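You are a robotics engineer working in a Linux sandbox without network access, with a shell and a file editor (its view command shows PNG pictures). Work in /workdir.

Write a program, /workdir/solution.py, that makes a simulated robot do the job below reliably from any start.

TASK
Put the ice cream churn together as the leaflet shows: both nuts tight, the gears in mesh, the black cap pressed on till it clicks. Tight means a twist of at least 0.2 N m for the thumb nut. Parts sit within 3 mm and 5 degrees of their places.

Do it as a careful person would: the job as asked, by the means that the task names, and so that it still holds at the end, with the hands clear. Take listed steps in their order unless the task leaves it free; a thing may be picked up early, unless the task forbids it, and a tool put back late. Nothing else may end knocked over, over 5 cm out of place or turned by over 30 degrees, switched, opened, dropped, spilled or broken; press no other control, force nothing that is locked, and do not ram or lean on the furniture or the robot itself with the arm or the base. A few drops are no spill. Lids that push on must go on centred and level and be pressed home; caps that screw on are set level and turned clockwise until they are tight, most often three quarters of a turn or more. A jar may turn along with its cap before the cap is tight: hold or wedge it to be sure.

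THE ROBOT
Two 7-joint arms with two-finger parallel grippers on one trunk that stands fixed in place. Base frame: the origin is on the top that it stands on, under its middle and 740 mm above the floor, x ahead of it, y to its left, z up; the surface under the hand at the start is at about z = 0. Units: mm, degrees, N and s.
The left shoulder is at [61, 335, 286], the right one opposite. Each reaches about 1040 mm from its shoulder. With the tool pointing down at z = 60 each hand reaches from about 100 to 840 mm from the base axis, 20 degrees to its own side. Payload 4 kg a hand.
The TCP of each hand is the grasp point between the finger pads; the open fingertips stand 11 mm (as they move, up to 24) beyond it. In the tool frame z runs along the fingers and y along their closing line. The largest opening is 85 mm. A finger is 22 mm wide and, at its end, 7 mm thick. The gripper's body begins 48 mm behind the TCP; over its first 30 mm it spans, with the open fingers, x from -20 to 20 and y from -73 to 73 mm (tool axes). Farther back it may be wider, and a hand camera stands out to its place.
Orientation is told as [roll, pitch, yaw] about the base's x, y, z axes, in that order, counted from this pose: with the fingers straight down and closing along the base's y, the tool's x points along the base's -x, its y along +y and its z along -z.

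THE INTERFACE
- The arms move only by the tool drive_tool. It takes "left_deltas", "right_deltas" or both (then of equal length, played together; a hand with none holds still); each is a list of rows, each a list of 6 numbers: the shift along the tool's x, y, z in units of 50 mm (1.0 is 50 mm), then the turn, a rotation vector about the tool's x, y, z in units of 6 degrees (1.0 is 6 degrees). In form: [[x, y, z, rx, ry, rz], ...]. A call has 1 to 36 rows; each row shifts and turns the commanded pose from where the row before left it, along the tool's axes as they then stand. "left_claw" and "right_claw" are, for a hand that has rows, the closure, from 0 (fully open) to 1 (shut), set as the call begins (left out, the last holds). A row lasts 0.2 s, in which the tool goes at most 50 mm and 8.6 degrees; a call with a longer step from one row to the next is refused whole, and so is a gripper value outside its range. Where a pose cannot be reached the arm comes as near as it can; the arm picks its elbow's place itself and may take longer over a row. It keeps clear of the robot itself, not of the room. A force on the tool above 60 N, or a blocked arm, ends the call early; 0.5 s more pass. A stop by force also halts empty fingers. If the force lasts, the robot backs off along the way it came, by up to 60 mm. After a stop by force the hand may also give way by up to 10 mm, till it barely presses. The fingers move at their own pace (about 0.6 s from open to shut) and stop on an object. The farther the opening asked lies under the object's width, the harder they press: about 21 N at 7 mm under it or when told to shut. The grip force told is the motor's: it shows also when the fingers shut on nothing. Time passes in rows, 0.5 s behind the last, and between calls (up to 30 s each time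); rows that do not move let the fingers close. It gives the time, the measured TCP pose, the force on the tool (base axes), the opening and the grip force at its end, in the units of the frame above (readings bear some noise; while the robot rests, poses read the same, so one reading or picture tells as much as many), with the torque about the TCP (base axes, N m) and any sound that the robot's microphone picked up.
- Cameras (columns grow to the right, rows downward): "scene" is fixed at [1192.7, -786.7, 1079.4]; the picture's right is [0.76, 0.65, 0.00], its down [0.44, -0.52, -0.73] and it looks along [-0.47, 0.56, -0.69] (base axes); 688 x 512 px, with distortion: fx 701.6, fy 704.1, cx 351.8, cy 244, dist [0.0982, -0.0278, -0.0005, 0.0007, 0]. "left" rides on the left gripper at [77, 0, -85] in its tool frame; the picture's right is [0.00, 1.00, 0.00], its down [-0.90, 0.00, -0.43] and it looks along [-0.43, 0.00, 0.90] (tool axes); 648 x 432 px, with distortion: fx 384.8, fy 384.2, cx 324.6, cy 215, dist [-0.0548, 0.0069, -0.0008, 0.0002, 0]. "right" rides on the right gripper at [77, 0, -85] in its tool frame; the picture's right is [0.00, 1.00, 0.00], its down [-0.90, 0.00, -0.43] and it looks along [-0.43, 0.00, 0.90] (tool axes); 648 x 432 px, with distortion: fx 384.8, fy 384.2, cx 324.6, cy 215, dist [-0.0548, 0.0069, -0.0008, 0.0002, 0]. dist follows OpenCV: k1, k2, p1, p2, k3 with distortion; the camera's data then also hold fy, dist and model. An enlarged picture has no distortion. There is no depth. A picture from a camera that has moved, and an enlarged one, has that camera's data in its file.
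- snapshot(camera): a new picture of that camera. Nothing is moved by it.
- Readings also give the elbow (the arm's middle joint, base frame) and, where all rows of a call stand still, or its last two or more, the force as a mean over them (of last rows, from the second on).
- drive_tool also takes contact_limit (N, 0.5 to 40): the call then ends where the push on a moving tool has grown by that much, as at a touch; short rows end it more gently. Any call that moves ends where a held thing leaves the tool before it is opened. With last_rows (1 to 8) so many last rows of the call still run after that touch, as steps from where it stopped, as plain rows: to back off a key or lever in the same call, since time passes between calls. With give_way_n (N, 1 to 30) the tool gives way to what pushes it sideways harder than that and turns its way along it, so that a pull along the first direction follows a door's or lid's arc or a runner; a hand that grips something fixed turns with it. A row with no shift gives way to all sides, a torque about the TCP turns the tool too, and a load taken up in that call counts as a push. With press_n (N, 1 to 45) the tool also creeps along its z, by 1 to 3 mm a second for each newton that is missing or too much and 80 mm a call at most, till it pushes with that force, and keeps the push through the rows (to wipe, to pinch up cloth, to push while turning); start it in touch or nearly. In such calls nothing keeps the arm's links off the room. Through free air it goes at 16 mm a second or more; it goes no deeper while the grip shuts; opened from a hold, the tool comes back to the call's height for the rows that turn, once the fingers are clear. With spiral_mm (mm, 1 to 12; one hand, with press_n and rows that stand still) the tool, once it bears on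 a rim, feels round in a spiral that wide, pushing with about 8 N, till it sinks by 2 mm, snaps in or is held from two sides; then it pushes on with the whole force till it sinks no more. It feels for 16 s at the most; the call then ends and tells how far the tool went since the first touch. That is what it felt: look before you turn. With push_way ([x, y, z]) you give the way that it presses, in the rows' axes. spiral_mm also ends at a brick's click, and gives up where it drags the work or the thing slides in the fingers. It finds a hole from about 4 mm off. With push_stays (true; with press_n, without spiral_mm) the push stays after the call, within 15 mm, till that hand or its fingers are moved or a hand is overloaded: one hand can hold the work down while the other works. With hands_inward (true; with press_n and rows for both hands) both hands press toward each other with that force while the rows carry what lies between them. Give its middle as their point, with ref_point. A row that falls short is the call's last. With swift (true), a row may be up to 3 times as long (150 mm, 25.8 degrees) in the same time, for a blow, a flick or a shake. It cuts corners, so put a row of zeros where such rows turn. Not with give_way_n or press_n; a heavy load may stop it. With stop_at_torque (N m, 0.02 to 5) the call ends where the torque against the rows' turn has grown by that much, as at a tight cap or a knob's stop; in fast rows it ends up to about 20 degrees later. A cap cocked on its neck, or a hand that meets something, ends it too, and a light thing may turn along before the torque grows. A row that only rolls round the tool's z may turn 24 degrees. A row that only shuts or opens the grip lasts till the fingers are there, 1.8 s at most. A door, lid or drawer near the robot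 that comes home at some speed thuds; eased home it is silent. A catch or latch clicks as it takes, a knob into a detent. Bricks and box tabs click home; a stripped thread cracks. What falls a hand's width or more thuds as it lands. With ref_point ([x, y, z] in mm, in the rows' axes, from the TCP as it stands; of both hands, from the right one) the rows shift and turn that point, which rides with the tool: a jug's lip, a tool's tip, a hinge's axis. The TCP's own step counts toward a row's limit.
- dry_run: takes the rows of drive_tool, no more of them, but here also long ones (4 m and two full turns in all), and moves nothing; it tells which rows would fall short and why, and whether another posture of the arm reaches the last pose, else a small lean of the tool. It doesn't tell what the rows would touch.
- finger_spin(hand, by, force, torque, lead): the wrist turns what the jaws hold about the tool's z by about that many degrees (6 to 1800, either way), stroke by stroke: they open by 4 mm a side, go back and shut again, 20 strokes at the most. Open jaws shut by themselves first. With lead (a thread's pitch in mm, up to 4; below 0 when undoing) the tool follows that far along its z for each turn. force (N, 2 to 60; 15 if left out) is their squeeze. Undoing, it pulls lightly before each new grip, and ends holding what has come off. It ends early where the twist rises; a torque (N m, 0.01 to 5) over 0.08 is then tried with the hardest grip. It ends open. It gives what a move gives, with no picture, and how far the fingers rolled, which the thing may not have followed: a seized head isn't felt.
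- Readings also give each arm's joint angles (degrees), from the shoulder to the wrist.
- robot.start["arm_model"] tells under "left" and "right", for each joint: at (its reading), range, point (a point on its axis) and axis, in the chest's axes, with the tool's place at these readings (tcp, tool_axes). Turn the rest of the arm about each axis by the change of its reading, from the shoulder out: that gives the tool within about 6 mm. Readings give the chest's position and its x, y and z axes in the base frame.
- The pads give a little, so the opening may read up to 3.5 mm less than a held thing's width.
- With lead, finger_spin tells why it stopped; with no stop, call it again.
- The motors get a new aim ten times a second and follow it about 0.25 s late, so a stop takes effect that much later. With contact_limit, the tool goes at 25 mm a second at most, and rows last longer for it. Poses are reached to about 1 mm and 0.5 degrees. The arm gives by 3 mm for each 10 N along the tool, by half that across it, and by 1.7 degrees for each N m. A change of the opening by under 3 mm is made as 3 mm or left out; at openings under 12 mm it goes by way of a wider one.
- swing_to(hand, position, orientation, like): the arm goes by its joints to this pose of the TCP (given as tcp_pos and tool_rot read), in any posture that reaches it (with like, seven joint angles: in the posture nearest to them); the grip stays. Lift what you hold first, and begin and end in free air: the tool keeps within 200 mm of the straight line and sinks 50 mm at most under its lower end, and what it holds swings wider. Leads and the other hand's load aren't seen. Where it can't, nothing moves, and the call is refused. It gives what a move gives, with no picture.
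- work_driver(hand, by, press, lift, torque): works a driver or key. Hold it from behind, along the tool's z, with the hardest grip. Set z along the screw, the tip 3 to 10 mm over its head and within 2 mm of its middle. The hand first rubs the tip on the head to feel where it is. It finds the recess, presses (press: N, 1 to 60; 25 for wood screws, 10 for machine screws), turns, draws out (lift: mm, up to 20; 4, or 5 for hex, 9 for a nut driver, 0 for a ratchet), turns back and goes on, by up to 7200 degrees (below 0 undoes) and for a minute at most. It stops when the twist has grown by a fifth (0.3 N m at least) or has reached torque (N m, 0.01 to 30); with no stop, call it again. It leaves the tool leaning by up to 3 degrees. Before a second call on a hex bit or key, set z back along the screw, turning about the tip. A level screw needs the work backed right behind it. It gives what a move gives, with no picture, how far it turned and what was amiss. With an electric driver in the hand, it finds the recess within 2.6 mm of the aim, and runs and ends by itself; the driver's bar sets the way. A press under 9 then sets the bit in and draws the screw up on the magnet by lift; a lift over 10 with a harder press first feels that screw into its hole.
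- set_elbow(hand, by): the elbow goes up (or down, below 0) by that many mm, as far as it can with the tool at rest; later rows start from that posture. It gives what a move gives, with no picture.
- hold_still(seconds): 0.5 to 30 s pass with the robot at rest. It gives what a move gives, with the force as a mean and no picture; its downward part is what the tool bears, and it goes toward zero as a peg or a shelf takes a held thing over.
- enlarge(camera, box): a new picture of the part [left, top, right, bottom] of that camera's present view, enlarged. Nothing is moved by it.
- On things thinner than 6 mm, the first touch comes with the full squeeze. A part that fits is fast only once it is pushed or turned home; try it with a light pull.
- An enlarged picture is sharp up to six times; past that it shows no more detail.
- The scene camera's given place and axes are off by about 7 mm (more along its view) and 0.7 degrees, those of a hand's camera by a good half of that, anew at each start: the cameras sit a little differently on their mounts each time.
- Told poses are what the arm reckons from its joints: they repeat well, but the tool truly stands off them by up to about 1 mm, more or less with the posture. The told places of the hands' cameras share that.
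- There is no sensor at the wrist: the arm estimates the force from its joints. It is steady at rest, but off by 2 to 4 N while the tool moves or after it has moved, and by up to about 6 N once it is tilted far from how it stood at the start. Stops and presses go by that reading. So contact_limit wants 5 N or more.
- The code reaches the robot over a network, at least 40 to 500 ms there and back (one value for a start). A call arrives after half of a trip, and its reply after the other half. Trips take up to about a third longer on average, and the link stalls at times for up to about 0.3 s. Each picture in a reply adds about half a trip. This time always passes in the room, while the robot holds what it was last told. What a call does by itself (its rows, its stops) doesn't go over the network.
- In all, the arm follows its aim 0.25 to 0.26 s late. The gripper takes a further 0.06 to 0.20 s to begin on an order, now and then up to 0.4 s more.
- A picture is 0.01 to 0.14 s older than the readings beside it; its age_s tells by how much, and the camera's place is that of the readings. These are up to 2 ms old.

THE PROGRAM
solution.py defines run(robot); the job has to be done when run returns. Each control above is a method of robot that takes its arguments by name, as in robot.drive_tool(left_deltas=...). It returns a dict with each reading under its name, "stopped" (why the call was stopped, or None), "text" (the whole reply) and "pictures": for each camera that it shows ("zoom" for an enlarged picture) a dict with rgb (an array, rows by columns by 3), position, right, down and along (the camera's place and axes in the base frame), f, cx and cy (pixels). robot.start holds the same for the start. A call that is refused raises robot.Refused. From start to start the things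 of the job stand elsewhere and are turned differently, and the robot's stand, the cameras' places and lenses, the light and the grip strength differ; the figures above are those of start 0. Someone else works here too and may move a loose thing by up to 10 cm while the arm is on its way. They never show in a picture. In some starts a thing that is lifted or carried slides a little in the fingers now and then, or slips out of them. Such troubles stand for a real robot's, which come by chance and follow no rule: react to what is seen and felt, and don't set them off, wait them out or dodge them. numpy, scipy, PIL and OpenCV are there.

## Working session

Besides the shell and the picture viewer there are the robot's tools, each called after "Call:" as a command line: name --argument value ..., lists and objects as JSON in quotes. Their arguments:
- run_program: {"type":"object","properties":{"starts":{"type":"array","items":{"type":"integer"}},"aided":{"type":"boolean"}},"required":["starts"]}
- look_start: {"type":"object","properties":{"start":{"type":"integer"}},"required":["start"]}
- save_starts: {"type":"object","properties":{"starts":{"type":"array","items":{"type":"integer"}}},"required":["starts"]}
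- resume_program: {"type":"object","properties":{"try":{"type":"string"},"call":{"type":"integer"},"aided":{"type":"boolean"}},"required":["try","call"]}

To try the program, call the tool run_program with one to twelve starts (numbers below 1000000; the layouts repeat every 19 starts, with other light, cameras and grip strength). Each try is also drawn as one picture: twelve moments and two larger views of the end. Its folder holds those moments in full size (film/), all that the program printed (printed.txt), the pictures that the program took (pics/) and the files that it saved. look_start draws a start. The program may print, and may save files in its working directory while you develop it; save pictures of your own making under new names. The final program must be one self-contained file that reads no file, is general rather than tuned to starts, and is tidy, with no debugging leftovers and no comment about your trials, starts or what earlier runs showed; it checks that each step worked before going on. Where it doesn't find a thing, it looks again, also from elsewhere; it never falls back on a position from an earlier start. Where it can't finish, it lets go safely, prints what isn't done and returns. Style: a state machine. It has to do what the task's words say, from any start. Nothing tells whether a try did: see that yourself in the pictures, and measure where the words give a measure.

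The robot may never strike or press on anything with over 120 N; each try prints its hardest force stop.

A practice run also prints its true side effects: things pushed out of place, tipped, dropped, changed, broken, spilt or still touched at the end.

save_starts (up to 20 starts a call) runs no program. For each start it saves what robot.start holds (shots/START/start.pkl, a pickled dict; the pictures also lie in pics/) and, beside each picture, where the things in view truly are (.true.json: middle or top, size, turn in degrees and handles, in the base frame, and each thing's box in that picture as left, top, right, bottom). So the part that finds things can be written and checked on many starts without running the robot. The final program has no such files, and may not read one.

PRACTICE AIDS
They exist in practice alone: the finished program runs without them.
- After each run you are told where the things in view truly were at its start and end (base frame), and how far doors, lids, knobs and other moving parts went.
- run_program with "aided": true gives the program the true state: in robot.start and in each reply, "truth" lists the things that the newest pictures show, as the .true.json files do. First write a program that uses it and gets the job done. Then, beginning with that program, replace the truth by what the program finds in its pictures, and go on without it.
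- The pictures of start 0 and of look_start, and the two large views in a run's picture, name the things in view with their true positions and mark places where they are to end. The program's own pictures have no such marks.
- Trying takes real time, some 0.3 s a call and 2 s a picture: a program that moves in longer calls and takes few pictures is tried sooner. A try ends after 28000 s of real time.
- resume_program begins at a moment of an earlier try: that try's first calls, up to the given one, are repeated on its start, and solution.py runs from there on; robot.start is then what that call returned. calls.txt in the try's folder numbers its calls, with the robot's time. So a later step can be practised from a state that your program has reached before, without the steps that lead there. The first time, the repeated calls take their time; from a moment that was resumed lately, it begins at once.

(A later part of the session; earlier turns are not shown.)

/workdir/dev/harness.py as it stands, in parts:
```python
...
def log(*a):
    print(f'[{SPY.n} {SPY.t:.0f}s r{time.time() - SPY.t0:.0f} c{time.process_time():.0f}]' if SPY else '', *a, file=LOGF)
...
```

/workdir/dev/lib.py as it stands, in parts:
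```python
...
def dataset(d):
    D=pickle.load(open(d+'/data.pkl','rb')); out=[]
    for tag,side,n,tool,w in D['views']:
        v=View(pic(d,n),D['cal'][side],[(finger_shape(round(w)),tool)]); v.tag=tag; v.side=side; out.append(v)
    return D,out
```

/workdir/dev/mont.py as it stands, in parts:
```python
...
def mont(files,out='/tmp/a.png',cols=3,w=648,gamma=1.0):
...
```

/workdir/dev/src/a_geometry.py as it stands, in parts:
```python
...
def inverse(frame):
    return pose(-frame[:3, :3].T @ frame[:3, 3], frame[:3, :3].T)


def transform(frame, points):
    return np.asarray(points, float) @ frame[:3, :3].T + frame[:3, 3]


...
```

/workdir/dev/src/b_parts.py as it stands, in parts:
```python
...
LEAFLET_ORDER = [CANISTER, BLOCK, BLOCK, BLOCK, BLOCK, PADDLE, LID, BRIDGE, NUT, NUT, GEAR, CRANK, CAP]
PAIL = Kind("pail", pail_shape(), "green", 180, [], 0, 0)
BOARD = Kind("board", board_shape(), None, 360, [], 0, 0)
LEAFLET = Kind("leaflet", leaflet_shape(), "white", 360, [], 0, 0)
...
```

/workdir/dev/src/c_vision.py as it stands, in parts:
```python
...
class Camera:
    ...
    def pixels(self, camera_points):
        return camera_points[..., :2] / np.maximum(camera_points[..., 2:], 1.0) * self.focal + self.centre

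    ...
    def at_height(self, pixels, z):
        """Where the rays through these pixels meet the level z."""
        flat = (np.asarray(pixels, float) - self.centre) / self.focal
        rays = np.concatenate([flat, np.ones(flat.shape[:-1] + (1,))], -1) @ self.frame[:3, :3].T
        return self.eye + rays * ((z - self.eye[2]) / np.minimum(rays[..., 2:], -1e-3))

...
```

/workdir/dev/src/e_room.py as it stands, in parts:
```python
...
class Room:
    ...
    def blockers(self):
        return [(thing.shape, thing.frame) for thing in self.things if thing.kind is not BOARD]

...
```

```bash
cd /workdir/dev; cat src/e_room.py harness.py collect.py lib.py mont.py build.sh
```

```text
# ---------------------------------------------------------------- planning round what is known to stand in the room

SAFE_GAP = 22.0
TALLEST_LOOSE = 135.0


def backed(tool, distance):
    return tool @ pose((0, 0, -distance))


def crowding(clearance):
    return 6.0 / max(clearance, 0.5)


class Plan:
    """A hand takes a thing by a grip (the tool in the thing's frame) and brings it to a goal."""

    def __init__(self, hand, thing, grip, width, opening, goal, final):
        self.hand, self.thing, self.grip, self.width, self.opening = hand, thing, grip, width, opening
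        self.goal, self.final = goal, final


class Room:
    """The ground and the given things, as obstacles."""

    def __init__(self, things, board):
        self.things = [thing for thing in things if thing.frame is not None]
        self.board = board
        self.cloud = np.vstack([(0, 0, -1000), *(transform(thing.frame, thing.shape.cloud) for thing in self.things)])
        self.tree = cKDTree(self.cloud)
        self._patches = {}

    def blockers(self):
        return [(thing.shape, thing.frame) for thing in self.things if thing.kind is not BOARD]

    def heights(self, points):
        """How far points are above the board or, beside it, above the table."""
        if self.board is None:
            return points[..., 2]
        local = transform(inverse(self.board), points)
        return points[..., 2] - BOARD_TOP * np.all(np.abs(local[..., :2] - BOARD_MIDDLE) < BOARD_HALF, axis=-1)

    def ground_gap(self, tools, opening):
        corners = gripper_corners(round(opening))
        return self.heights(corners @ np.swapaxes(tools[..., :3, :3], -1, -2) + tools[..., None, :3, 3]).min(-1)

    def hand_gap(self, hand, tool, opening, most=SAFE_GAP + 3):
        """How near the hand and the forearm come to any thing."""
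        cell = tuple(np.round(tool[:3, 3] / 40))
        if cell not in self._patches:
            near = np.linalg.norm(self.cloud - np.multiply(cell, 40), axis=1) < 230
            self._patches[cell] = self.cloud[near & (self.cloud[:, 2] > cell[2] * 40 - 90)].astype(np.float32)
        wrist = backed(tool, WRIST)[:3, 3]
        arm = np.vstack([np.linspace(backed(tool, 150)[:3, 3], wrist, 5), np.linspace(wrist, hand.posture(tool)[3], 7)])
        most = min(most, self.tree.query(arm, distance_upper_bound=55 + most)[0].min() - 55)
        return gripper_gap(transform(inverse(tool), self._patches[cell]), opening, most)

    def free_gap(self, hand, tool, opening):
        """How near the hand or its load comes to any thing or to the ground."""
        least = min(self.hand_gap(hand, tool, opening), self.ground_gap(tool, opening))
        if hand.load:
            points = transform(tool @ hand.hold, hand.load.shape.sparse)
            least = min(least, self.heights(points).min(), self.tree.query(points, distance_upper_bound=30)[0].min())
        return least

    def route(self, hand, goal, opening):
        """A clear path for the tool: straight if it may be, else up, across and down. None if there is none."""
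        start, opening = hand.tool, max(opening, hand.width)
        first, last = attitude(start), attitude(goal)
        ends = self.free_gap(hand, start, opening), self.free_gap(hand, goal, opening)
        turns = [wrap(last[3] - first[3]) + whole for whole in (0, 360, -360)]
        for level, yaw in itertools.product((0, *range(120, 440, 25)), sorted(turns, key=abs)[:2]):
            last[3] = first[3] + yaw
            low, high = (np.maximum(end[:3, 3], (-np.inf, -np.inf, level)) for end in (start, goal))
            count = int(max(np.linalg.norm(high - low) / 25, np.abs(last - first).max() / 12)) + 2
            crossing = [tool_at(low + (high - low) * s, first + (last - first) * s) for s in np.linspace(0, 1, count)]
            if level:
                crossing = [self._within_reach(hand, tool) for tool in crossing]
            if not self._playable(hand, np.array([start, *crossing, goal])):
                continue
            needs = [min(SAFE_GAP, ends[0] - 2 + 0.3 * gap(tool, start), ends[1] - 2 + 0.3 * gap(tool, goal))
                     for tool in crossing]
            checks = list(zip(crossing, needs))
            for end, top, need in ((start, crossing[0], ends[0]), (goal, crossing[-1], ends[1])):
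                steps = np.linspace(0, 1, int(gap(end, top) / 25) + 2)[1:]
                checks += [(blend(end, top, s), min(need, 8) - 2) for s in steps]
            far = [tool for tool in crossing if min(np.linalg.norm((tool - end)[:2, 3]) for end in (start, goal)) > 60]
            if all(self._lowest(hand, tool) > TALLEST_LOOSE for tool in far) and all(
                    self.free_gap(hand, tool, opening) >= need for tool, need in checks[::3] + checks[1::3] + checks[2::3]):
                return [*crossing, goal]
        return None

    @staticmethod
    def _lowest(hand, tool):
        lowest = tool[2, 3] - fingertip(hand.width)
        return min(lowest, transform(tool @ hand.hold, hand.load.shape.sparse)[:, 2].min()) if hand.load else lowest

    @staticmethod
    def _within_reach(hand, tool):
        reach = backed(tool, WRIST)[:3, 3] - hand.shoulder
        flat = np.linalg.norm(reach[:2])
        allowed = np.sqrt(np.clip(flat ** 2, 300 ** 2 - reach[2] ** 2, max(712 ** 2 - reach[2] ** 2, 0)))
        return shifted(tool, reach * (1, 1, 0) * (allowed / flat - 1))

    @staticmethod
    def _playable(hand, tools):
        span, bend, roll, _ = hand.posture(tools)
        roll = np.unwrap(np.append(hand.roll, roll), period=360)[1:]
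        return (span.max() < max(728, span[0] + 1) and bend.max() < max(114, bend[0] + 1) and bend.min() > min(10, bend[0] - 1)
                and np.abs(roll).max() < max(170, abs(roll[0]) + 5) and abs(roll[-1]) < 175)

    def in_sight(self, eye, target, radius):
        """Whether no thing stands between an eye and a ball round the target."""
        length = np.linalg.norm(eye - target)
        steps = np.arange(radius + 6, length, 8.0)
        distances = self.tree.query(target + np.outer(steps, unit(eye - target)), distance_upper_bound=30)[0]
        return bool(np.all(distances > np.minimum(radius * 0.7, 20) * (1 - steps / length) + 2))

    def viewpoints(self, hand, target, radius, unlike=()):
        """Poses of the tool, best first, from which the camera sees the target along a way unlike the given ones."""
        outward = unit((target - hand.shoulder) * (1, 1, 0))
        yaw = attitude(hand.tool)[3]
        tools, sights = [], []
        for lean, turned in itertools.product((0, 20, 40, -15), range(0, 360, 30)):
            rotation = tool_at(target, np.append(np.cross(outward, Z) * lean, yaw + turned))[:3, :3]
            for ahead, aside, distance in itertools.product((0.1, 0.4), (-0.4, 0, 0.4), (250, 310, 390)):
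                sights.append(rotation @ unit((-ahead, aside, 1)))
                tools.append(pose(target - sights[-1] * (distance + radius) - rotation @ CAMERA_MOUNT[:3, 3], rotation))
        tools, sights = np.array(tools), np.array(sights)
        costs = (2 * hand.strain(tools) + np.abs(hand.posture(tools)[2] - hand.roll) / 90 + 3 * (1 + tools[:, 2, 2])
                 + np.linalg.norm(tools[:, :3, 3] - hand.tool[:3, 3], axis=1) / 250
                 + np.linalg.norm(tools[:, :3, 3] - target, axis=1) / 100 + 20 * (sights[:, 2] + np.cos(0.4)) ** 2)
        for way in unlike:
            costs += np.maximum(35 - np.degrees(np.arccos(np.clip(sights @ unit(way), -1, 1))), 0) / 4
        costs[tools[:, 2, 3] < 205] = np.inf
        hidden_ones = []
        for tool in tools[np.argsort(costs)[:min(np.isfinite(costs).sum(), 150)]]:
            if self.hand_gap(hand, tool, FULL_OPENING) > SAFE_GAP:
                if self.in_sight(transform(tool, CAMERA_MOUNT[:3, 3]), target, radius):
                    yield tool
                else:
                    hidden_ones.append(tool)
        yield from hidden_ones[:3]

    def free_spots(self, hand, radius, count=3):
        """Open places on the board, handy for this hand, to set a part down."""
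        spots = transform(self.board, grid((360, 20), (110, 20), (0, 1)) + (*BOARD_MIDDLE, 0))
        spots[:, 2] = BOARD_TOP
        low = self.tree.query(spots + (0, 0, 15))[0]
        high = self.tree.query(spots + (0, 0, 110))[0]
        scores = (np.minimum(low - radius, 60) + np.minimum(high, 170) / 2
                  - np.abs(np.linalg.norm((spots - hand.shoulder)[:, :2], axis=1) - 520) / 4)
        return peaks(spots, np.where(low > radius + 12, scores, -np.inf), count, 70)

    def _picks(self, hand, thing, final):
        """Grips that this hand can reach without touching the ground, the cheapest first."""
        grips, widths, slants, sides, costs = thing.kind.grips()
        tools = thing.frame @ grips
        keep = tools[:, 2, 2] < -0.45
        if final:
            keep &= (slants <= thing.kind.slant) & ((sides == 0) | (thing.kind.slant > 0))
            costs = costs + slants / 20
        grips, widths, costs, tools = grips[keep], widths[keep], costs[keep], tools[keep]
        costs = costs + hand.strain(tools) + hand.strain(backed(tools, 45)) + 3 * (1 + tools[:, 2, 2])
        costs += np.abs(hand.posture(tools)[2] - hand.roll) / 400
        settle = self.heights(transform(thing.frame, thing.shape.cloud)).min()
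        for width in np.unique(widths):
            rows = np.flatnonzero((widths == width) & np.isfinite(costs))
            above = self.ground_gap(tools[rows], width) - (settle if settle < 3 else 0)
            costs[rows] += np.where(above > 0.6, np.maximum(2.5 - above, 0) * 0.6, np.inf)
        order = np.argsort(costs)[:np.isfinite(costs).sum()]
        return zip(costs[order], grips[order], widths[order])

    def _rests(self, hand, thing, grip, width, spots):
        """Poses on the board in which the thing is easier to take than now, with their costs."""
        closing, goals, costs = grip[:3, 1], [], []
        rests = [(turn(closing, sign * tilt), 4.0 if tilt > 45 else 0.0, 0.03 * (tilt % 90))
                 for tilt in thing.kind.rests for sign in (1, -1)[:1 + (tilt > 0)]
                 if tilt < 45 or tilt < tilt_of(thing.frame) - 30]
        if tilt_of(thing.frame) > 45:
            rests.append((thing.frame[:3, :3], 12.0, 0.0))
        for rotation, unfinished, wobble in rests:
            if (rotation @ grip[:3, :3])[2, 2] > -0.45:
                continue
            lowest = (thing.shape.vertices @ rotation[2]).min()
            raised = max(1.2 - ((gripper_corners(round(width)) @ grip[:3, :3].T + grip[:3, 3]) @ rotation[2]).min() + lowest, 0)
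            if raised > 3:
                continue
            middle = rotation @ thing.shape.middle
            lying = pose((-middle[0], -middle[1], raised - lowest), rotation)
            for rank, spot in enumerate(spots):
                placed = np.array([upright(spot, yaw) @ lying for yaw in range(0, 360, 30)])
                away = np.maximum(placed[:, :3, 2] @ unit((spot - hand.shoulder) * (1, 1, 0)), 0)
                goals.append(placed)
                costs.append(unfinished + wobble + 0.6 * raised + 0.3 * rank + 8 * away
                             + 3 * (1 + (rotation @ grip[:3, :3])[2, 2]))
        return (np.concatenate(goals), np.concatenate(costs)) if goals else (np.zeros((0, 4, 4)), np.zeros(0))

    def best_goal(self, hand, grip, width, goals, costs, rise, most=np.inf, roll=None):
        """Of the goals for a held thing, the cheapest at which the hand has room to let go: (cost, goal) or None."""
        tools = goals @ grip
        above = tools.copy()
        above[:, 2, 3] += rise
        costs = costs + hand.strain(tools) + hand.strain(above)
        costs += np.abs(hand.posture(tools)[2] - (hand.roll if roll is None else roll)) / 400
        best = None
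        for index in np.argsort(costs)[:12]:
            if costs[index] >= most:
                break
            clearance = self.hand_gap(hand, tools[index], min(width + 6, FULL_OPENING), 12)
            if clearance > 1.0 and costs[index] + crowding(clearance) - crowding(12) < most:
                most = costs[index] + crowding(clearance) - crowding(12)
                best = most, goals[index]
        return best

    def plan(self, hand, thing, seats=None, patience=1500):
        """The best way for a hand to bring a thing to one of the seats or, with none, to an easier pose on the board.

        Returns (cost, plan), or None."""
        final = seats is not None
        spots = [] if final else self.free_spots(hand, thing.shape.radius)
        rise = thing.kind.entry - thing.kind.seat + 15 if final else 40
        best, least = None, np.inf
        for cost, grip, width in itertools.islice(self._picks(hand, thing, final), patience * (1 if final else 4)):
            if cost >= least:
                break
            tool = thing.frame @ grip
            goals, costs = (seats, np.zeros(len(seats))) if final else self._rests(hand, thing, grip, width, spots)
            if not len(goals) or cost + costs.min() >= least:
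                continue
            for spare in (22, 14, 8):
                opening = min(width + spare, FULL_OPENING)
                clearance = self.hand_gap(hand, tool, opening, 12)
                if clearance > 4:
                    break
            cost += crowding(clearance) - crowding(12) + (22 - spare) / 20
            if clearance < 1.0 or cost + costs.min() >= least or self.ground_gap(tool, opening) < -2:
                continue
            found = self.best_goal(hand, grip, width, goals, costs, rise, least - cost, hand.posture(tool)[2])
            if found and thing.kind.can_pinch(grip, width) and all(
                    self.hand_gap(hand, backed(tool, back), opening, 3) > 1 for back in (20, 45)):
                least = cost + found[0]
                best = least, Plan(hand, thing, grip, width, opening, found[1], final)
        return best


class Coverage:
    """How much each place on the table is still worth a look, and from where to look next."""

    def __init__(self):
        self.places = grid((450, 30), (690, 30), (0, 1)) + (550, 0, 25)
        self.unseen = np.ones(len(self.places))
        self.used = set()

    def best_view(self, hands, active, board, near=None):
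        """The hand and the pose of its tool, high over everything, that shows the most that is worth seeing."""
        if board is None:
            outside = np.abs(self.places[:, :2] - (500, 0)) - 200
        else:
            outside = np.abs(transform(inverse(board), self.places)[:, :2] - BOARD_MIDDLE) - BOARD_HALF - 40
        worth = self.unseen * (0.03 + np.exp(-np.linalg.norm(np.maximum(outside, 0), axis=1) / 50))
        if near is not None:
            worth *= 0.1 + np.exp(-(np.linalg.norm((self.places - near)[:, :2], axis=1) / 200) ** 2)
        options = []
        for hand, x, y, yaw in itertools.product(hands, (300, 420, 540, 640), (-100, 60, 220, 380, 540), range(0, 360, 45)):
            tool = tool_at((x, hand.sign * y, 380), np.array([0, 0, 0, yaw]))
            if (hand.side, x, y, yaw) not in self.used and np.isfinite(hand.strain(tool)):
                gain = worth @ self._quality(hand.camera(tool))
                options.append((gain * (1 if hand is active else 0.6), (hand.side, x, y, yaw), hand, tool))
        _, key, hand, tool = max(options, key=lambda option: option[0])
        self.used.add(key)
        return hand, tool

    def _quality(self, camera):
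        """How well each place shows, with the shut fingers at the bottom of the picture."""
        pixels = camera.project(self.places)
        behind_fingers = pixels[:, 1] - 250 > 1.2 * np.maximum(np.abs(pixels[:, 0] - 324) - 45, 0)
        steepness = (camera.eye[2] - self.places[:, 2]) / np.linalg.norm(camera.eye - self.places, axis=1)
        return (camera.inside(pixels, 25) & ~behind_fingers) * steepness ** 2

    def note(self, view):
        hidden_places = view.blocked(transform(view.from_base, self.places))
        self.unseen *= 1 - self._quality(view) * np.where(hidden_places, 0.3, 0.9)


# ================================================================ DEV ONLY
import os, pickle, time, json
np.set_printoptions(suppress=True, precision=2, linewidth=200)
LOGF = open('log.txt', 'w', buffering=1)
class Spy:
    def __init__(s, robot):
        s.r = robot; s.start = robot.start; s.Refused = robot.Refused; s.n = 0; s.t = robot.start['time_s']; s.t0 = time.time(); s.truth = robot.start.get('truth')
    def __getattr__(s, name):
        f = getattr(s.r, name)
        def g(**k):
            try: r = f(**k)
            except s.r.Refused as e:
                s.n += 1; log('REFUSED', name, e); raise
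            s.n += 1
            s.t = r.get('time_s', s.t)
            if 'truth' in r: s.truth = r['truth']
            if name not in ('snapshot', 'enlarge'):
                side = k.get('hand') or ('left' if 'left_deltas' in k else 'right')
                o = {a: (len(b) if a.endswith('deltas') else (round(b, 2) if isinstance(b, float) else b)) for a, b in k.items()}
                skip = ('left_', 'right_', 'chest', 'time_s', 'text', 'pictures', 'truth', 'stopped')
                ex = {a: b for a, b in r.items() if not a.startswith(skip) and 'joints allow' not in a}
                log('   ', name, o, *[r.get(side + '_' + q) for q in ('tcp_pos', 'tool_rot', 'wrist_force', 'width')], 'j', (r.get(side + '_joint angles') or [])[5:], r['stopped'] or '', ex or '')
            return r
        return g
SPY = None
def log(*a):
    print(f'[{SPY.n} {SPY.t:.0f}s r{time.time() - SPY.t0:.0f} c{time.process_time():.0f}]' if SPY else '', *a, file=LOGF)
def ps(f):
    if f is None: return 'None'
    return '(%.1f %.1f %.1f yaw %.1f tilt %.1f)' % (*f[:3, 3], yaw_of(f), tilt_of(f))
NAMES = {'steel canister': CANISTER, 'freezer block': BLOCK, 'churn paddle': PADDLE, 'white canister lid': LID, 'red bridge': BRIDGE, 'small gear': GEAR,
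         'crank gear': CRANK, 'thumb nut': NUT, 'pin cap': CAP, 'churn pail': PAIL, 'ice cream churn leaflet': LEAFLET}
def truth_things(truth):
    out = []
    for t in truth:
        k = NAMES.get(t['name'])
        if k is None: continue
        R = turn(Z, t['yaw']) @ turn(X, t['tilt'])
        f = pose(np.array(t['centre']) - R @ k.shape.middle, R)
        if k is LEAFLET: f = upright((*t['centre'][:2], 0), t['yaw'])
        out.append(Thing(k, f))
        if k is PAIL: out.append(Thing(BOARD, f))
    return out
def overlay(name, view, items, scale=1):
    im = cv2.resize(view.rgb[:, :, ::-1], None, fx=scale, fy=scale, interpolation=cv2.INTER_CUBIC)
    im = (255 * (im / 255.) ** 0.8).astype(np.uint8)
    for sh, fr in items:
        if fr is None: continue
        idx = view.edges(sh, fr)
        if len(idx) == 0: continue
        for q in view.trace(sh, fr, idx)[1]:
            cv2.circle(im, (int((q[0] + .5) * scale * 16 - 8), int((q[1] + .5) * scale * 16 - 8)), 14, (255, 0, 255), -1, cv2.LINE_AA, 4)
    if name: cv2.imwrite(name + '.jpg', im)
    return im
def run(robot):
    global SPY
    robot = SPY = Spy(robot)
    truth = json.load(open('/workdir/shots/%d/pics/000_scene.true.json' % (int(os.getcwd().split('start')[-1]) % 19)))['things']
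    seen = {(t['name'], tuple(t['centre'])) for t in truth}
    truth += [t for t in robot.start['truth'] if (t['name'], tuple(t['centre'])) not in seen and t['name'] not in [u['name'] for u in truth]]
    things = truth_things(truth); board = [t for t in things if t.kind is BOARD][0].frame
    hands = [Hand(robot, s) for s in ('left', 'right')]
    data = dict(truth=truth, views=[], cal={})
    room = Room(things, board)
    def go(h, tool, room=room):
        p = room.route(h, tool, FULL_OPENING)
        if p is None: log('NO ROUTE', ps(tool)); return False
        h.move(p, 48); h.raise_elbow(); return True
    def keep(tag, h, v):
        data['views'].append((tag, h.side, SPY.n, h.tool.copy(), h.width))
    park = lambda h: tool_at((400, h.sign * 560, 380), np.array([0, 0, 0, -h.sign * 90]))
    act = [hands[0]]
    def use(h):
        if h is not act[0]: go(act[0], park(act[0])); act[0] = h
    go(hands[1], park(hands[1]))
    cov = Coverage()
    for k in range(6):
        h, tool = cov.best_view(hands, act[0], board if k else None)
        use(h)
        if not go(h, tool): continue
        if h.side not in data['cal']:
            m = h.calibrate(); data['cal'][h.side] = h.correction
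            log('cal', m, h.correction[:3, 3], turn_vector(h.correction[:3, :3]))
        if h.width > 3: h.set_opening(0)
        v = h.look(blockers=room.blockers()); keep('wide', h, v); cov.note(v)
    for h in ([act[0]] + [x for x in hands if x is not act[0]]):
        use(h)
        if h.side not in data['cal']:
            m = h.calibrate(); data['cal'][h.side] = h.correction
        h.set_opening(FULL_OPENING)
        mine = [t for t in things if t.kind in ((NUT, GEAR, CRANK, CAP, BRIDGE, PADDLE) if h.sign > 0 else (CANISTER, LID, BLOCK))]
        for i, t in enumerate(mine):
            ways = []; r2 = Room([u for u in things if u is not t], board)
            for k in range(2):
                for tool in itertools.islice(r2.viewpoints(h, t.middle(), t.shape.radius, ways), 3):
                    if go(h, tool): break
                else: log('no view', t.kind.name); continue
                v = h.look(t.middle() + np.random.randn(3) * 2, 2 * t.shape.radius + 45); keep(f'{t.kind.name}:{things.index(t)}', h, v)
                ways.append(t.middle() - v.eye); log(t.kind.name, unit(ways[-1]), np.linalg.norm(ways[-1]))
    data['things'] = [(t.kind.name, t.frame) for t in things]
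    pickle.dump(data, open('data.pkl', 'wb'))
import glob,sys,os,json,pickle,time
for _f in sorted(glob.glob('/workdir/dev/src/*.py')): exec(compile(open(_f).read(),_f,'exec'))
exec(open('/workdir/dev/harness.py').read().replace("open('log.txt', 'w', buffering=1)","sys.stdout"))
from mont import mont
def pic(d,n):
    calls=[l.split() for l in open(d+'/calls.txt')]; shots=[int(c[0]) for c in calls if c[-1] in ('enlarge','snapshot')]
    fs=sorted((f for f in glob.glob(f'{d}/pics/*.png') if not os.path.basename(f).startswith('000_')),key=lambda f:int(os.path.basename(f).split('_')[0]))
    f=fs[shots.index(n)]; p=json.load(open(f[:-4]+'.json')); p['rgb']=cv2.imread(f)[:,:,::-1].copy(); return p
def dataset(d):
    D=pickle.load(open(d+'/data.pkl','rb')); out=[]
    for tag,side,n,tool,w in D['views']:
        v=View(pic(d,n),D['cal'][side],[(finger_shape(round(w)),tool)]); v.tag=tag; v.side=side; out.append(v)
    return D,out
import sys,cv2,numpy as np,os
def mont(files,out='/tmp/a.png',cols=3,w=648,gamma=1.0):
    ims=[]
    for f in files:
        a=cv2.imread(f) if isinstance(f,str) else f
        if a is None: continue
        a=cv2.resize(a,(w,int(a.shape[0]*w/a.shape[1])),interpolation=cv2.INTER_AREA if w<a.shape[1] else cv2.INTER_CUBIC)
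        if gamma!=1: a=(255*(a/255.)**gamma).astype(np.uint8)
        if isinstance(f,str): cv2.putText(a,os.path.basename(f)[:-4],(4,14),0,0.5,(0,255,255),1)
        ims.append(a)
    h=max(a.shape[0] for a in ims)
    ims=[cv2.copyMakeBorder(a,0,h-a.shape[0],0,0,0) for a in ims]
    while len(ims)%cols: ims.append(ims[0]*0)
    cv2.imwrite(out,np.vstack([np.hstack(ims[i:i+cols]) for i in range(0,len(ims),cols)]))
if __name__=='__main__':
    mont(sys.argv[3:],cols=int(sys.argv[1]),w=int(sys.argv[2]),gamma=float(os.environ.get('G',1)),out=os.environ.get('O','/tmp/a.png'))
#!/bin/sh
# usage: build.sh extra-files...   (none: the final program)
cd /workdir/dev; cat src/*.py "$@" > ../solution.py
```

```bash
cd /workdir/runs; for d in 007_start*; do echo $d $(grep -c -E "NO ROUTE|no view" $d/log.txt) $(tail -1 $d/log.txt | cut -c1-60) $(grep " cal " $d/log.txt | cut -c1-100); done; cat 007_start0/printed.txt | head; cd /workdir/dev; cat > w1.py <<'E'
from lib import *
ims=[]
for s in (0,13):
    D,vs=dataset(f'/workdir/runs/007_start{s}')
    ims+=[v.rgb[:,:,::-1].copy() for v in vs if v.tag=='wide']
mont(ims,cols=3,w=648)
E
python3 w1.py
```

```text
007_start0 0 [81 134s r228 c11] lid [-0.33 0.19 -0.93] 300.0093013854621 [8 11s r20 c4] cal 0.7573145894614833 [0.11 0.37 1.07] [ 0.25 -0.14 -0.2 ]
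007_start1 0 [82 140s r254 c13] lid [-0.32 0.19 -0.93] 294.3965575712969 [9 16s r30 c5] cal 0.8010642244568184 [ 2.62 0.41 -2.72] [-0.08 0.33 -0.09]
007_start13 0 [85 158s r275 c11] lid [-0.33 -0.37 -0.87] 296.1225546480937 [9 16s r31 c4] cal 0.8020630706832925 [-3.59 -2.66 5.99] [-0.17 0.22 -0.19]
007_start14 0 [84 131s r243 c12] lid [ 0.18 -0.41 -0.89] 356.0058145954700 [9 15s r28 c5] cal 0.7049151414804719 [-2.72 -1.47 1.52] [-0.05 0.45 -0.44]
007_start15 1 [82 124s r236 c12] lid [-0.37 0.08 -0.92] 291.7562797397686 [9 17s r34 c5] cal 0.8332005395845646 [-4.52 -0.04 2.13] [ 0.01 -0.3 -0.14]
007_start16 0 [82 121s r216 c11] lid [-0.19 0.33 -0.92] 297.8607378956307 [9 15s r27 c4] cal 0.7761362900886427 [-2.91 -2.17 -0.05] [-0.11 -0.14 0.16]
007_start2 0 [84 158s r266 c12] lid [-0.1 0.37 -0.92] 298.7431675139535 [10 19s r31 c4] cal 0.8564641127376054 [-0.62 -0.14 5.94] [ 0.03 -0.16 0.13]
007_start3 0 [91 158s r268 c11] lid [-0.38 -0. -0.93] 293.1632124480467 [9 16s r27 c4] cal 0.7461995851629287 [1.28 2.48 1.66] [ 0.17 -0.18 0.37]
007_start5 0 [83 128s r228 c11] lid [-0.2 0.32 -0.93] 301.9534920457643 [10 18s r30 c4] cal 0.7597492847194026 [1. 4.02 3.9 ] [0.29 0.17 0.03]
007_start7 0 [84 126s r232 c13] lid [-0.1 -0.38 -0.92] 292.8615115489828 [10 17s r33 c5] cal 0.8194873419009809 [-1.15 1.32 -2.31] [0.42 0.12 0.2 ]
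007_start8 0 [84 128s r228 c11] lid [ 0.18 -0.48 -0.86] 363.4501178048292 [10 16s r27 c4] cal 0.8517690552592024 [ 1.18 -2.54 3.51] [ 0.28 -0.07 0.1 ]
007_start9 0 [84 139s r253 c11] lid [-0.32 -0.38 -0.87] 293.6327995321145 [9 16s r28 c4] cal 0.7644595231037102 [ 0.05 -0.24 -4.33] [ 0.33 -0.05 0.01]
```

View /tmp/a.png

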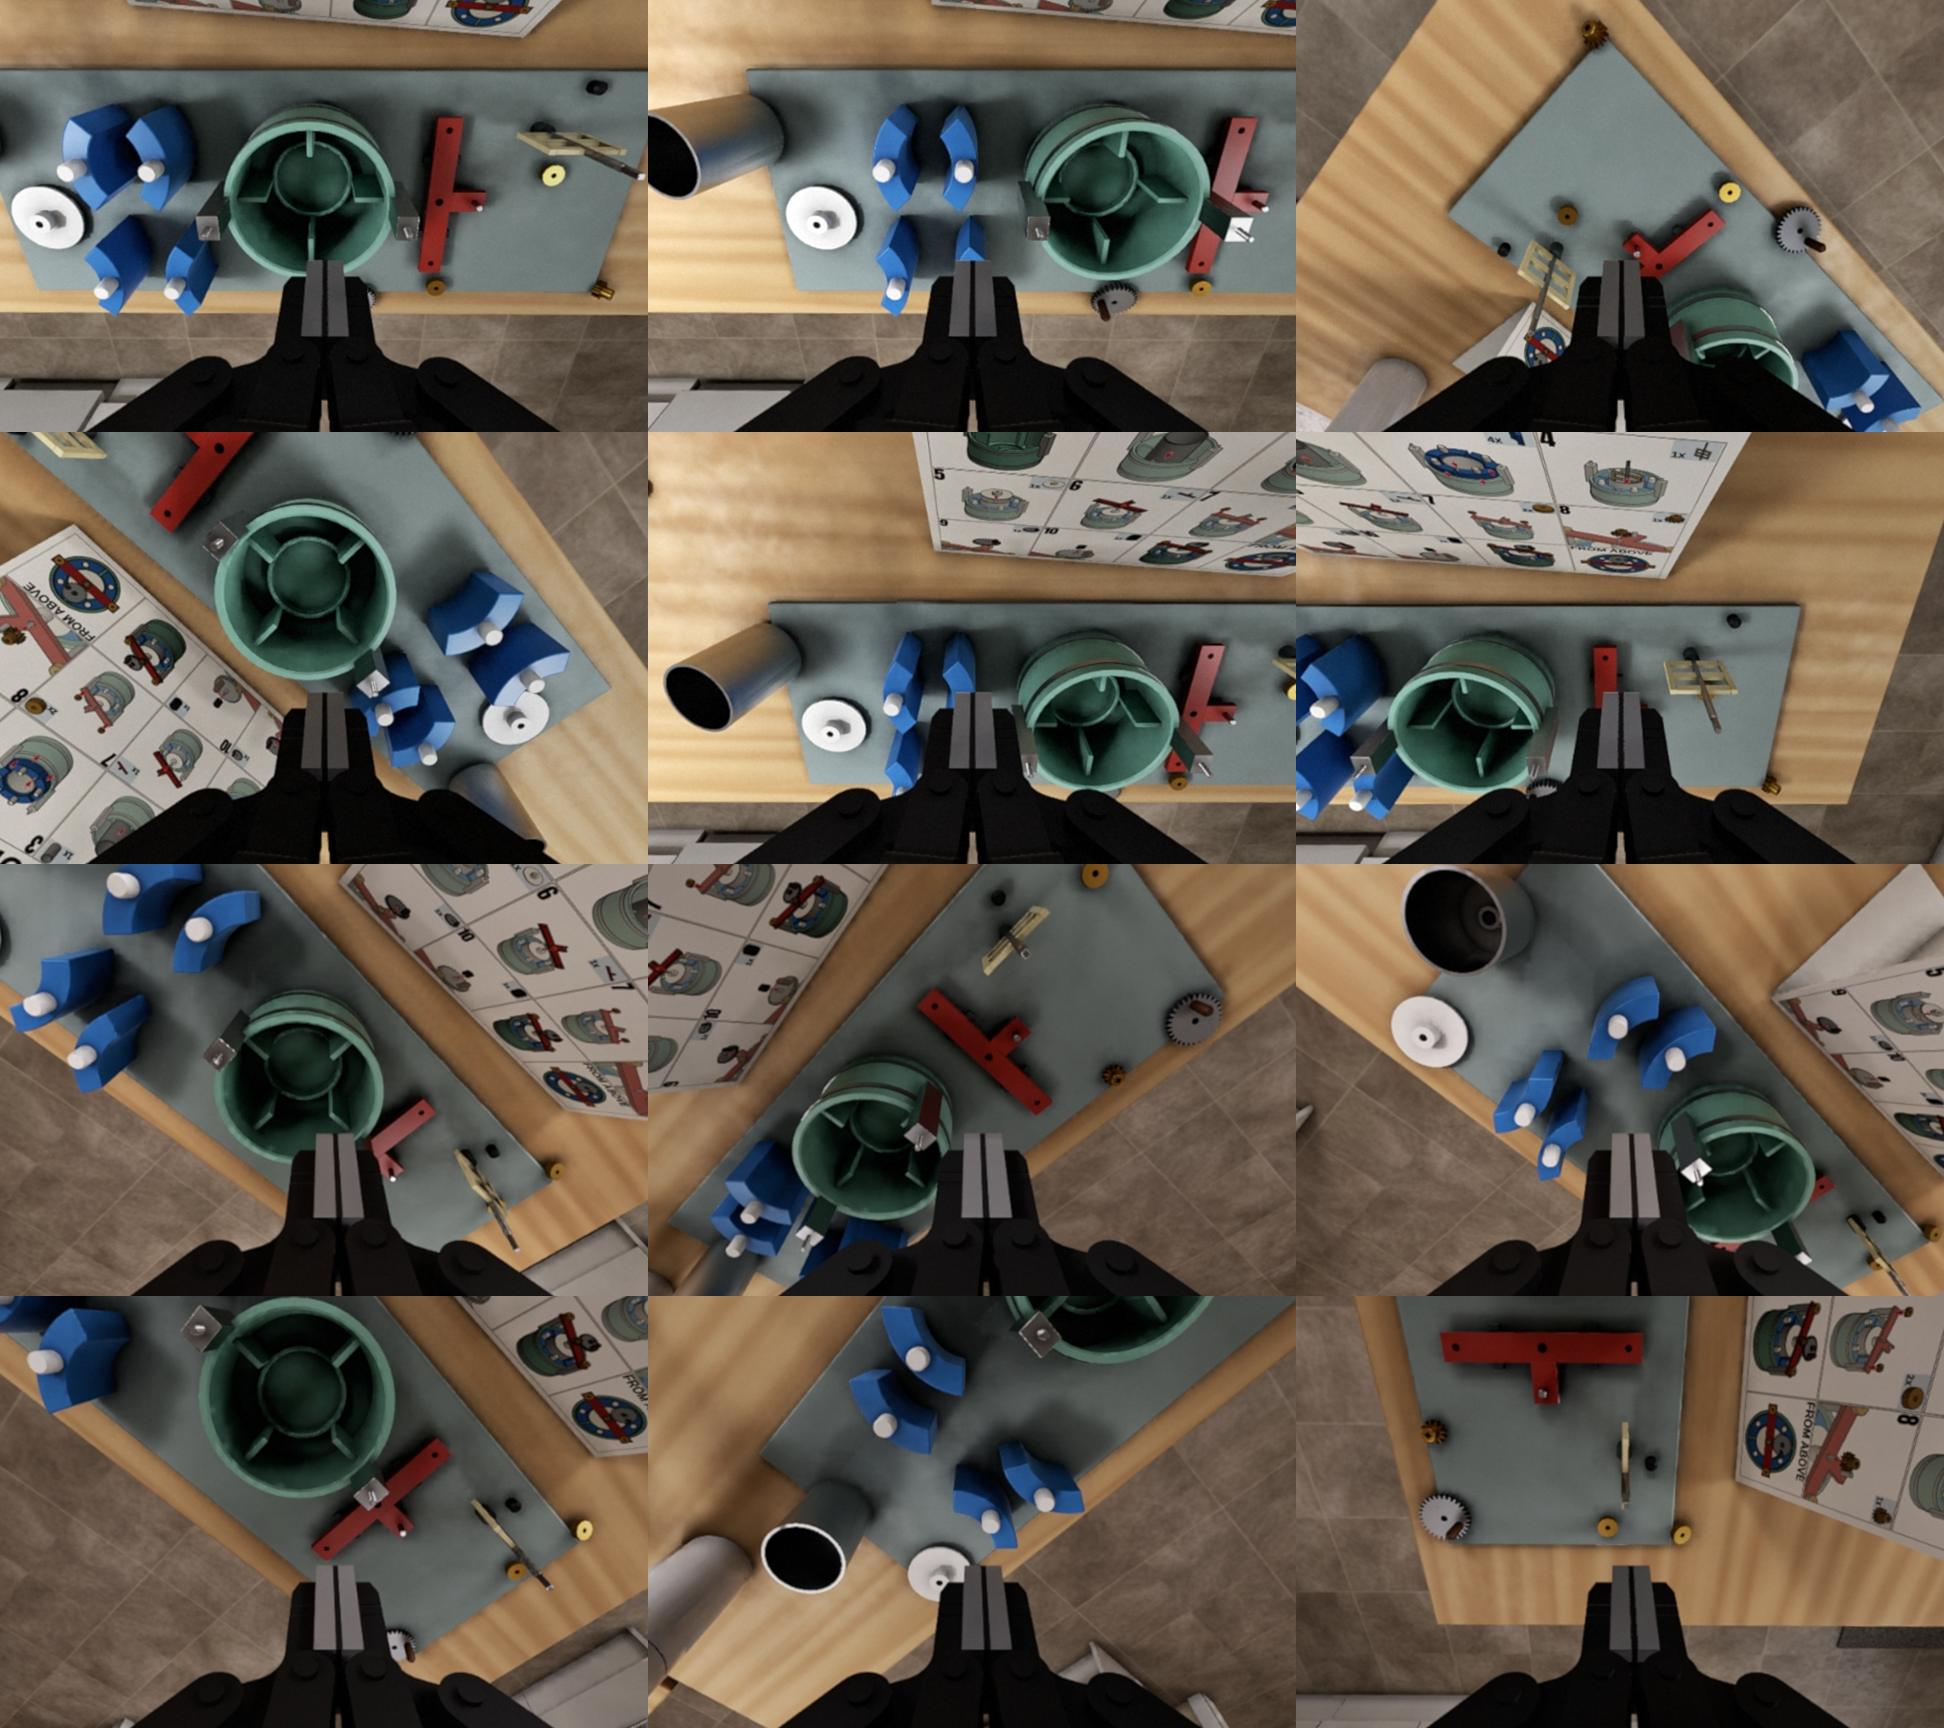

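```bash
cd /workdir/dev; cat > w2.py <<'E'
from lib import *
KINDS={k.name:k for k in LEAFLET_ORDER+[PAIL,BOARD,LEAFLET]}
def sil(view,shape,frame):
    m=np.zeros(view.size[::-1],np.uint8)
    P=transform(view.from_base@frame,shape.triangles.reshape(-1,3)).reshape(-1,3,3)
    P=P[(P[...,2]>20).all(1)]
    for t in np.round(view.pixels(P)*16).astype(np.int32): cv2.fillConvexPoly(m,t,1,8,4)
    return m>0
out={}
for s in (0,1,2,3,5,7,8,9,13,14,15,16):
    D,vs=dataset(f'/workdir/runs/007_start{s}')
    th=[(KINDS[n],f) for n,f in D['things']]
    ref=[]
    for v in vs:
        if v.tag!='wide': continue
        ms=[sil(v,k.shape,f) for k,f in th]
        fing=cv2.dilate(sil(v,*v.blockers[0]).astype(np.uint8),np.ones((15,15)))>0
        cnt=sum(m.astype(int) for (k,f),m in zip(th,ms) if k is not BOARD)+fing
        b=[m for (k,f),m in zip(th,ms) if k is BOARD][0]
        rgb=v.rgb.astype(float)
        bm=b&(cnt==0)
        if bm.sum()<500: continue
        r=np.median(rgb[bm],0); ref.append(r)
        yy,xx=np.mgrid[:432,:648]; P=v.at_height(np.dstack([xx,yy]),0)
        L=transform(inverse([f for k,f in th if k is BOARD][0]),P)
        tm=(~b)&(cnt==0)&(np.abs(L[...,0])<460)&(L[...,1]>-200)&(L[...,1]<200)
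        for name,m in [('board',bm),('table',tm)]+[(k.name,m&(cnt==1)) for (k,f),m in zip(th,ms) if k is not BOARD]:
            m=cv2.erode(m.astype(np.uint8),np.ones((5,5)))>0
            px=rgb[m]/r
            if len(px): out.setdefault(name,[]).append(px[np.random.choice(len(px),min(len(px),600),replace=False)])
    print(s,np.round(ref).astype(int).tolist())
out={k:np.vstack(v) for k,v in out.items()}
pickle.dump(out,open('/tmp/col.pkl','wb'))
ims=[]
for k,p in out.items():
    l=np.log(p+0.06); a=l[:,0]-l[:,1]; b=l[:,2]-l[:,1]; v=np.log(p.max(1)+.02)
    print(k,len(p),'r-g',np.percentile(a,[5,25,50,75,95]),'b-g',np.percentile(b,[5,25,50,75,95]),'max',np.percentile(p.max(1),[5,25,50,75,95]))
    H=np.histogram2d(-b,a,bins=(250,250),range=((-1.5,2.5),(-2,2)))[0]
    H=cv2.applyColorMap((255*np.log1p(H)/np.log1p(H.max())).astype(np.uint8),cv2.COLORMAP_JET)
    for g in np.arange(-2,2.1,.5):
        cv2.line(H,(int((g+2)*62.5),0),(int((g+2)*62.5),250),(120,120,120) if g else (255,255,255),1); cv2.line(H,(0,int((g+1.5)*62.5)),(250,int((g+1.5)*62.5)),(120,120,120) if g else (255,255,255),1)
    cv2.putText(H,k,(4,14),0,.5,(255,255,255)); ims.append(H)
mont(ims,cols=5,w=330)
E
python3 w2.py
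```

```text
0 [[99, 109, 107], [93, 103, 101], [122, 134, 132], [106, 116, 114], [92, 101, 99], [100, 109, 107]]
1 [[99, 111, 111], [122, 136, 136], [100, 113, 113], [123, 138, 137], [107, 120, 119], [107, 120, 120]]
2 [[129, 130, 121], [136, 136, 128], [110, 112, 104], [160, 161, 150], [116, 118, 108], [116, 117, 108]]
3 [[72, 83, 86], [70, 81, 84], [79, 90, 94], [66, 76, 79], [64, 73, 75], [63, 74, 79]]
5 [[82, 83, 73], [74, 76, 66], [100, 102, 90], [75, 76, 66], [77, 78, 69], [87, 88, 78]]
7 [[97, 109, 108], [106, 119, 119], [94, 106, 106], [101, 113, 113], [106, 119, 119], [105, 117, 117]]
8 [[88, 85, 76], [103, 99, 89], [78, 76, 69], [100, 97, 87], [81, 78, 70], [86, 83, 75]]
9 [[58, 64, 61], [73, 79, 74], [62, 70, 68], [70, 77, 73], [73, 80, 74], [68, 75, 71]]
13 [[79, 83, 80], [76, 79, 76], [74, 78, 76], [78, 82, 77], [71, 75, 71], [81, 84, 80]]
14 [[90, 97, 92], [91, 98, 92], [94, 101, 95], [87, 93, 89], [91, 97, 92], [97, 105, 99]]
15 [[112, 115, 103], [103, 107, 96], [95, 100, 91], [136, 140, 125], [106, 111, 101]]
16 [[119, 125, 122], [100, 106, 103], [124, 131, 128], [104, 110, 107], [135, 143, 140], [107, 113, 110]]
board 42600 r-g [-0.06 -0.02 -0.    0.01  0.02] b-g [-0.05 -0.01  0.    0.02  0.05] max [0.35 0.78 1.02 1.16 1.42]
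table 42600 r-g [0.22 0.29 0.32 0.35 0.39] b-g [-0.41 -0.36 -0.33 -0.29 -0.22] max [1.11 1.38 1.54 1.79 2.23]
freezer block 130704 r-g [-1.11 -0.87 -0.68 -0.5   0.06] b-g [0.06 0.46 0.55 0.62 0.81] max [0.36 0.66 0.92 1.64 2.19]
paddle 28847 r-g [0.06 0.13 0.16 0.19 0.23] b-g [-0.34 -0.29 -0.24 -0.17 -0.04] max [0.46 0.96 1.32 1.65 2.26]
lid 28428 r-g [0.05 0.08 0.1  0.11 0.14] b-g [-0.02  0.    0.02  0.04  0.07] max [1.1  2.   2.27 2.6  3.09]
bridge 38475 r-g [0.55 0.97 1.23 1.39 1.64] b-g [-0.29 -0.19 -0.12 -0.04  0.02] max [0.5  1.01 1.2  1.36 1.66]
small gear 9668 r-g [0.26 0.41 0.5  0.64 0.89] b-g [-1.65 -1.24 -0.97 -0.72 -0.38] max [0.22 0.49 0.72 1.06 1.81]
thumb nut 20393 r-g [0.16 0.32 0.43 0.48 0.66] b-g [-1.53 -1.12 -0.92 -0.74 -0.4 ] max [0.38 0.75 1.09 1.74 2.33]
black cap 4421 r-g [-0.13  0.01  0.06  0.11  0.22] b-g [-0.17 -0.02  0.02  0.07  0.16] max [0.02 0.06 0.14 0.22 0.37]
pail 41400 r-g [-0.67 -0.43 -0.3  -0.19  0.04] b-g [-0.32 -0.18 -0.12 -0.08 -0.01] max [0.04 0.3  0.55 0.87 1.54]
leaflet 31005 r-g [-0.14  0.11  0.13  0.15  0.5 ] b-g [-0.18 -0.06 -0.04 -0.02  0.04] max [0.46 1.   1.52 1.76 2.12]
canister 25863 r-g [-0.14 -0.05  0.02  0.15  0.31] b-g [-0.29 -0.08  0.01  0.05  0.19] max [0.02 0.21 0.58 0.83 1.51]
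crank gear 27666 r-g [0.05 0.08 0.1  0.12 0.62] b-g [-0.31  0.    0.03  0.05  0.08] max [0.21 0.64 0.95 1.33 1.89]
```

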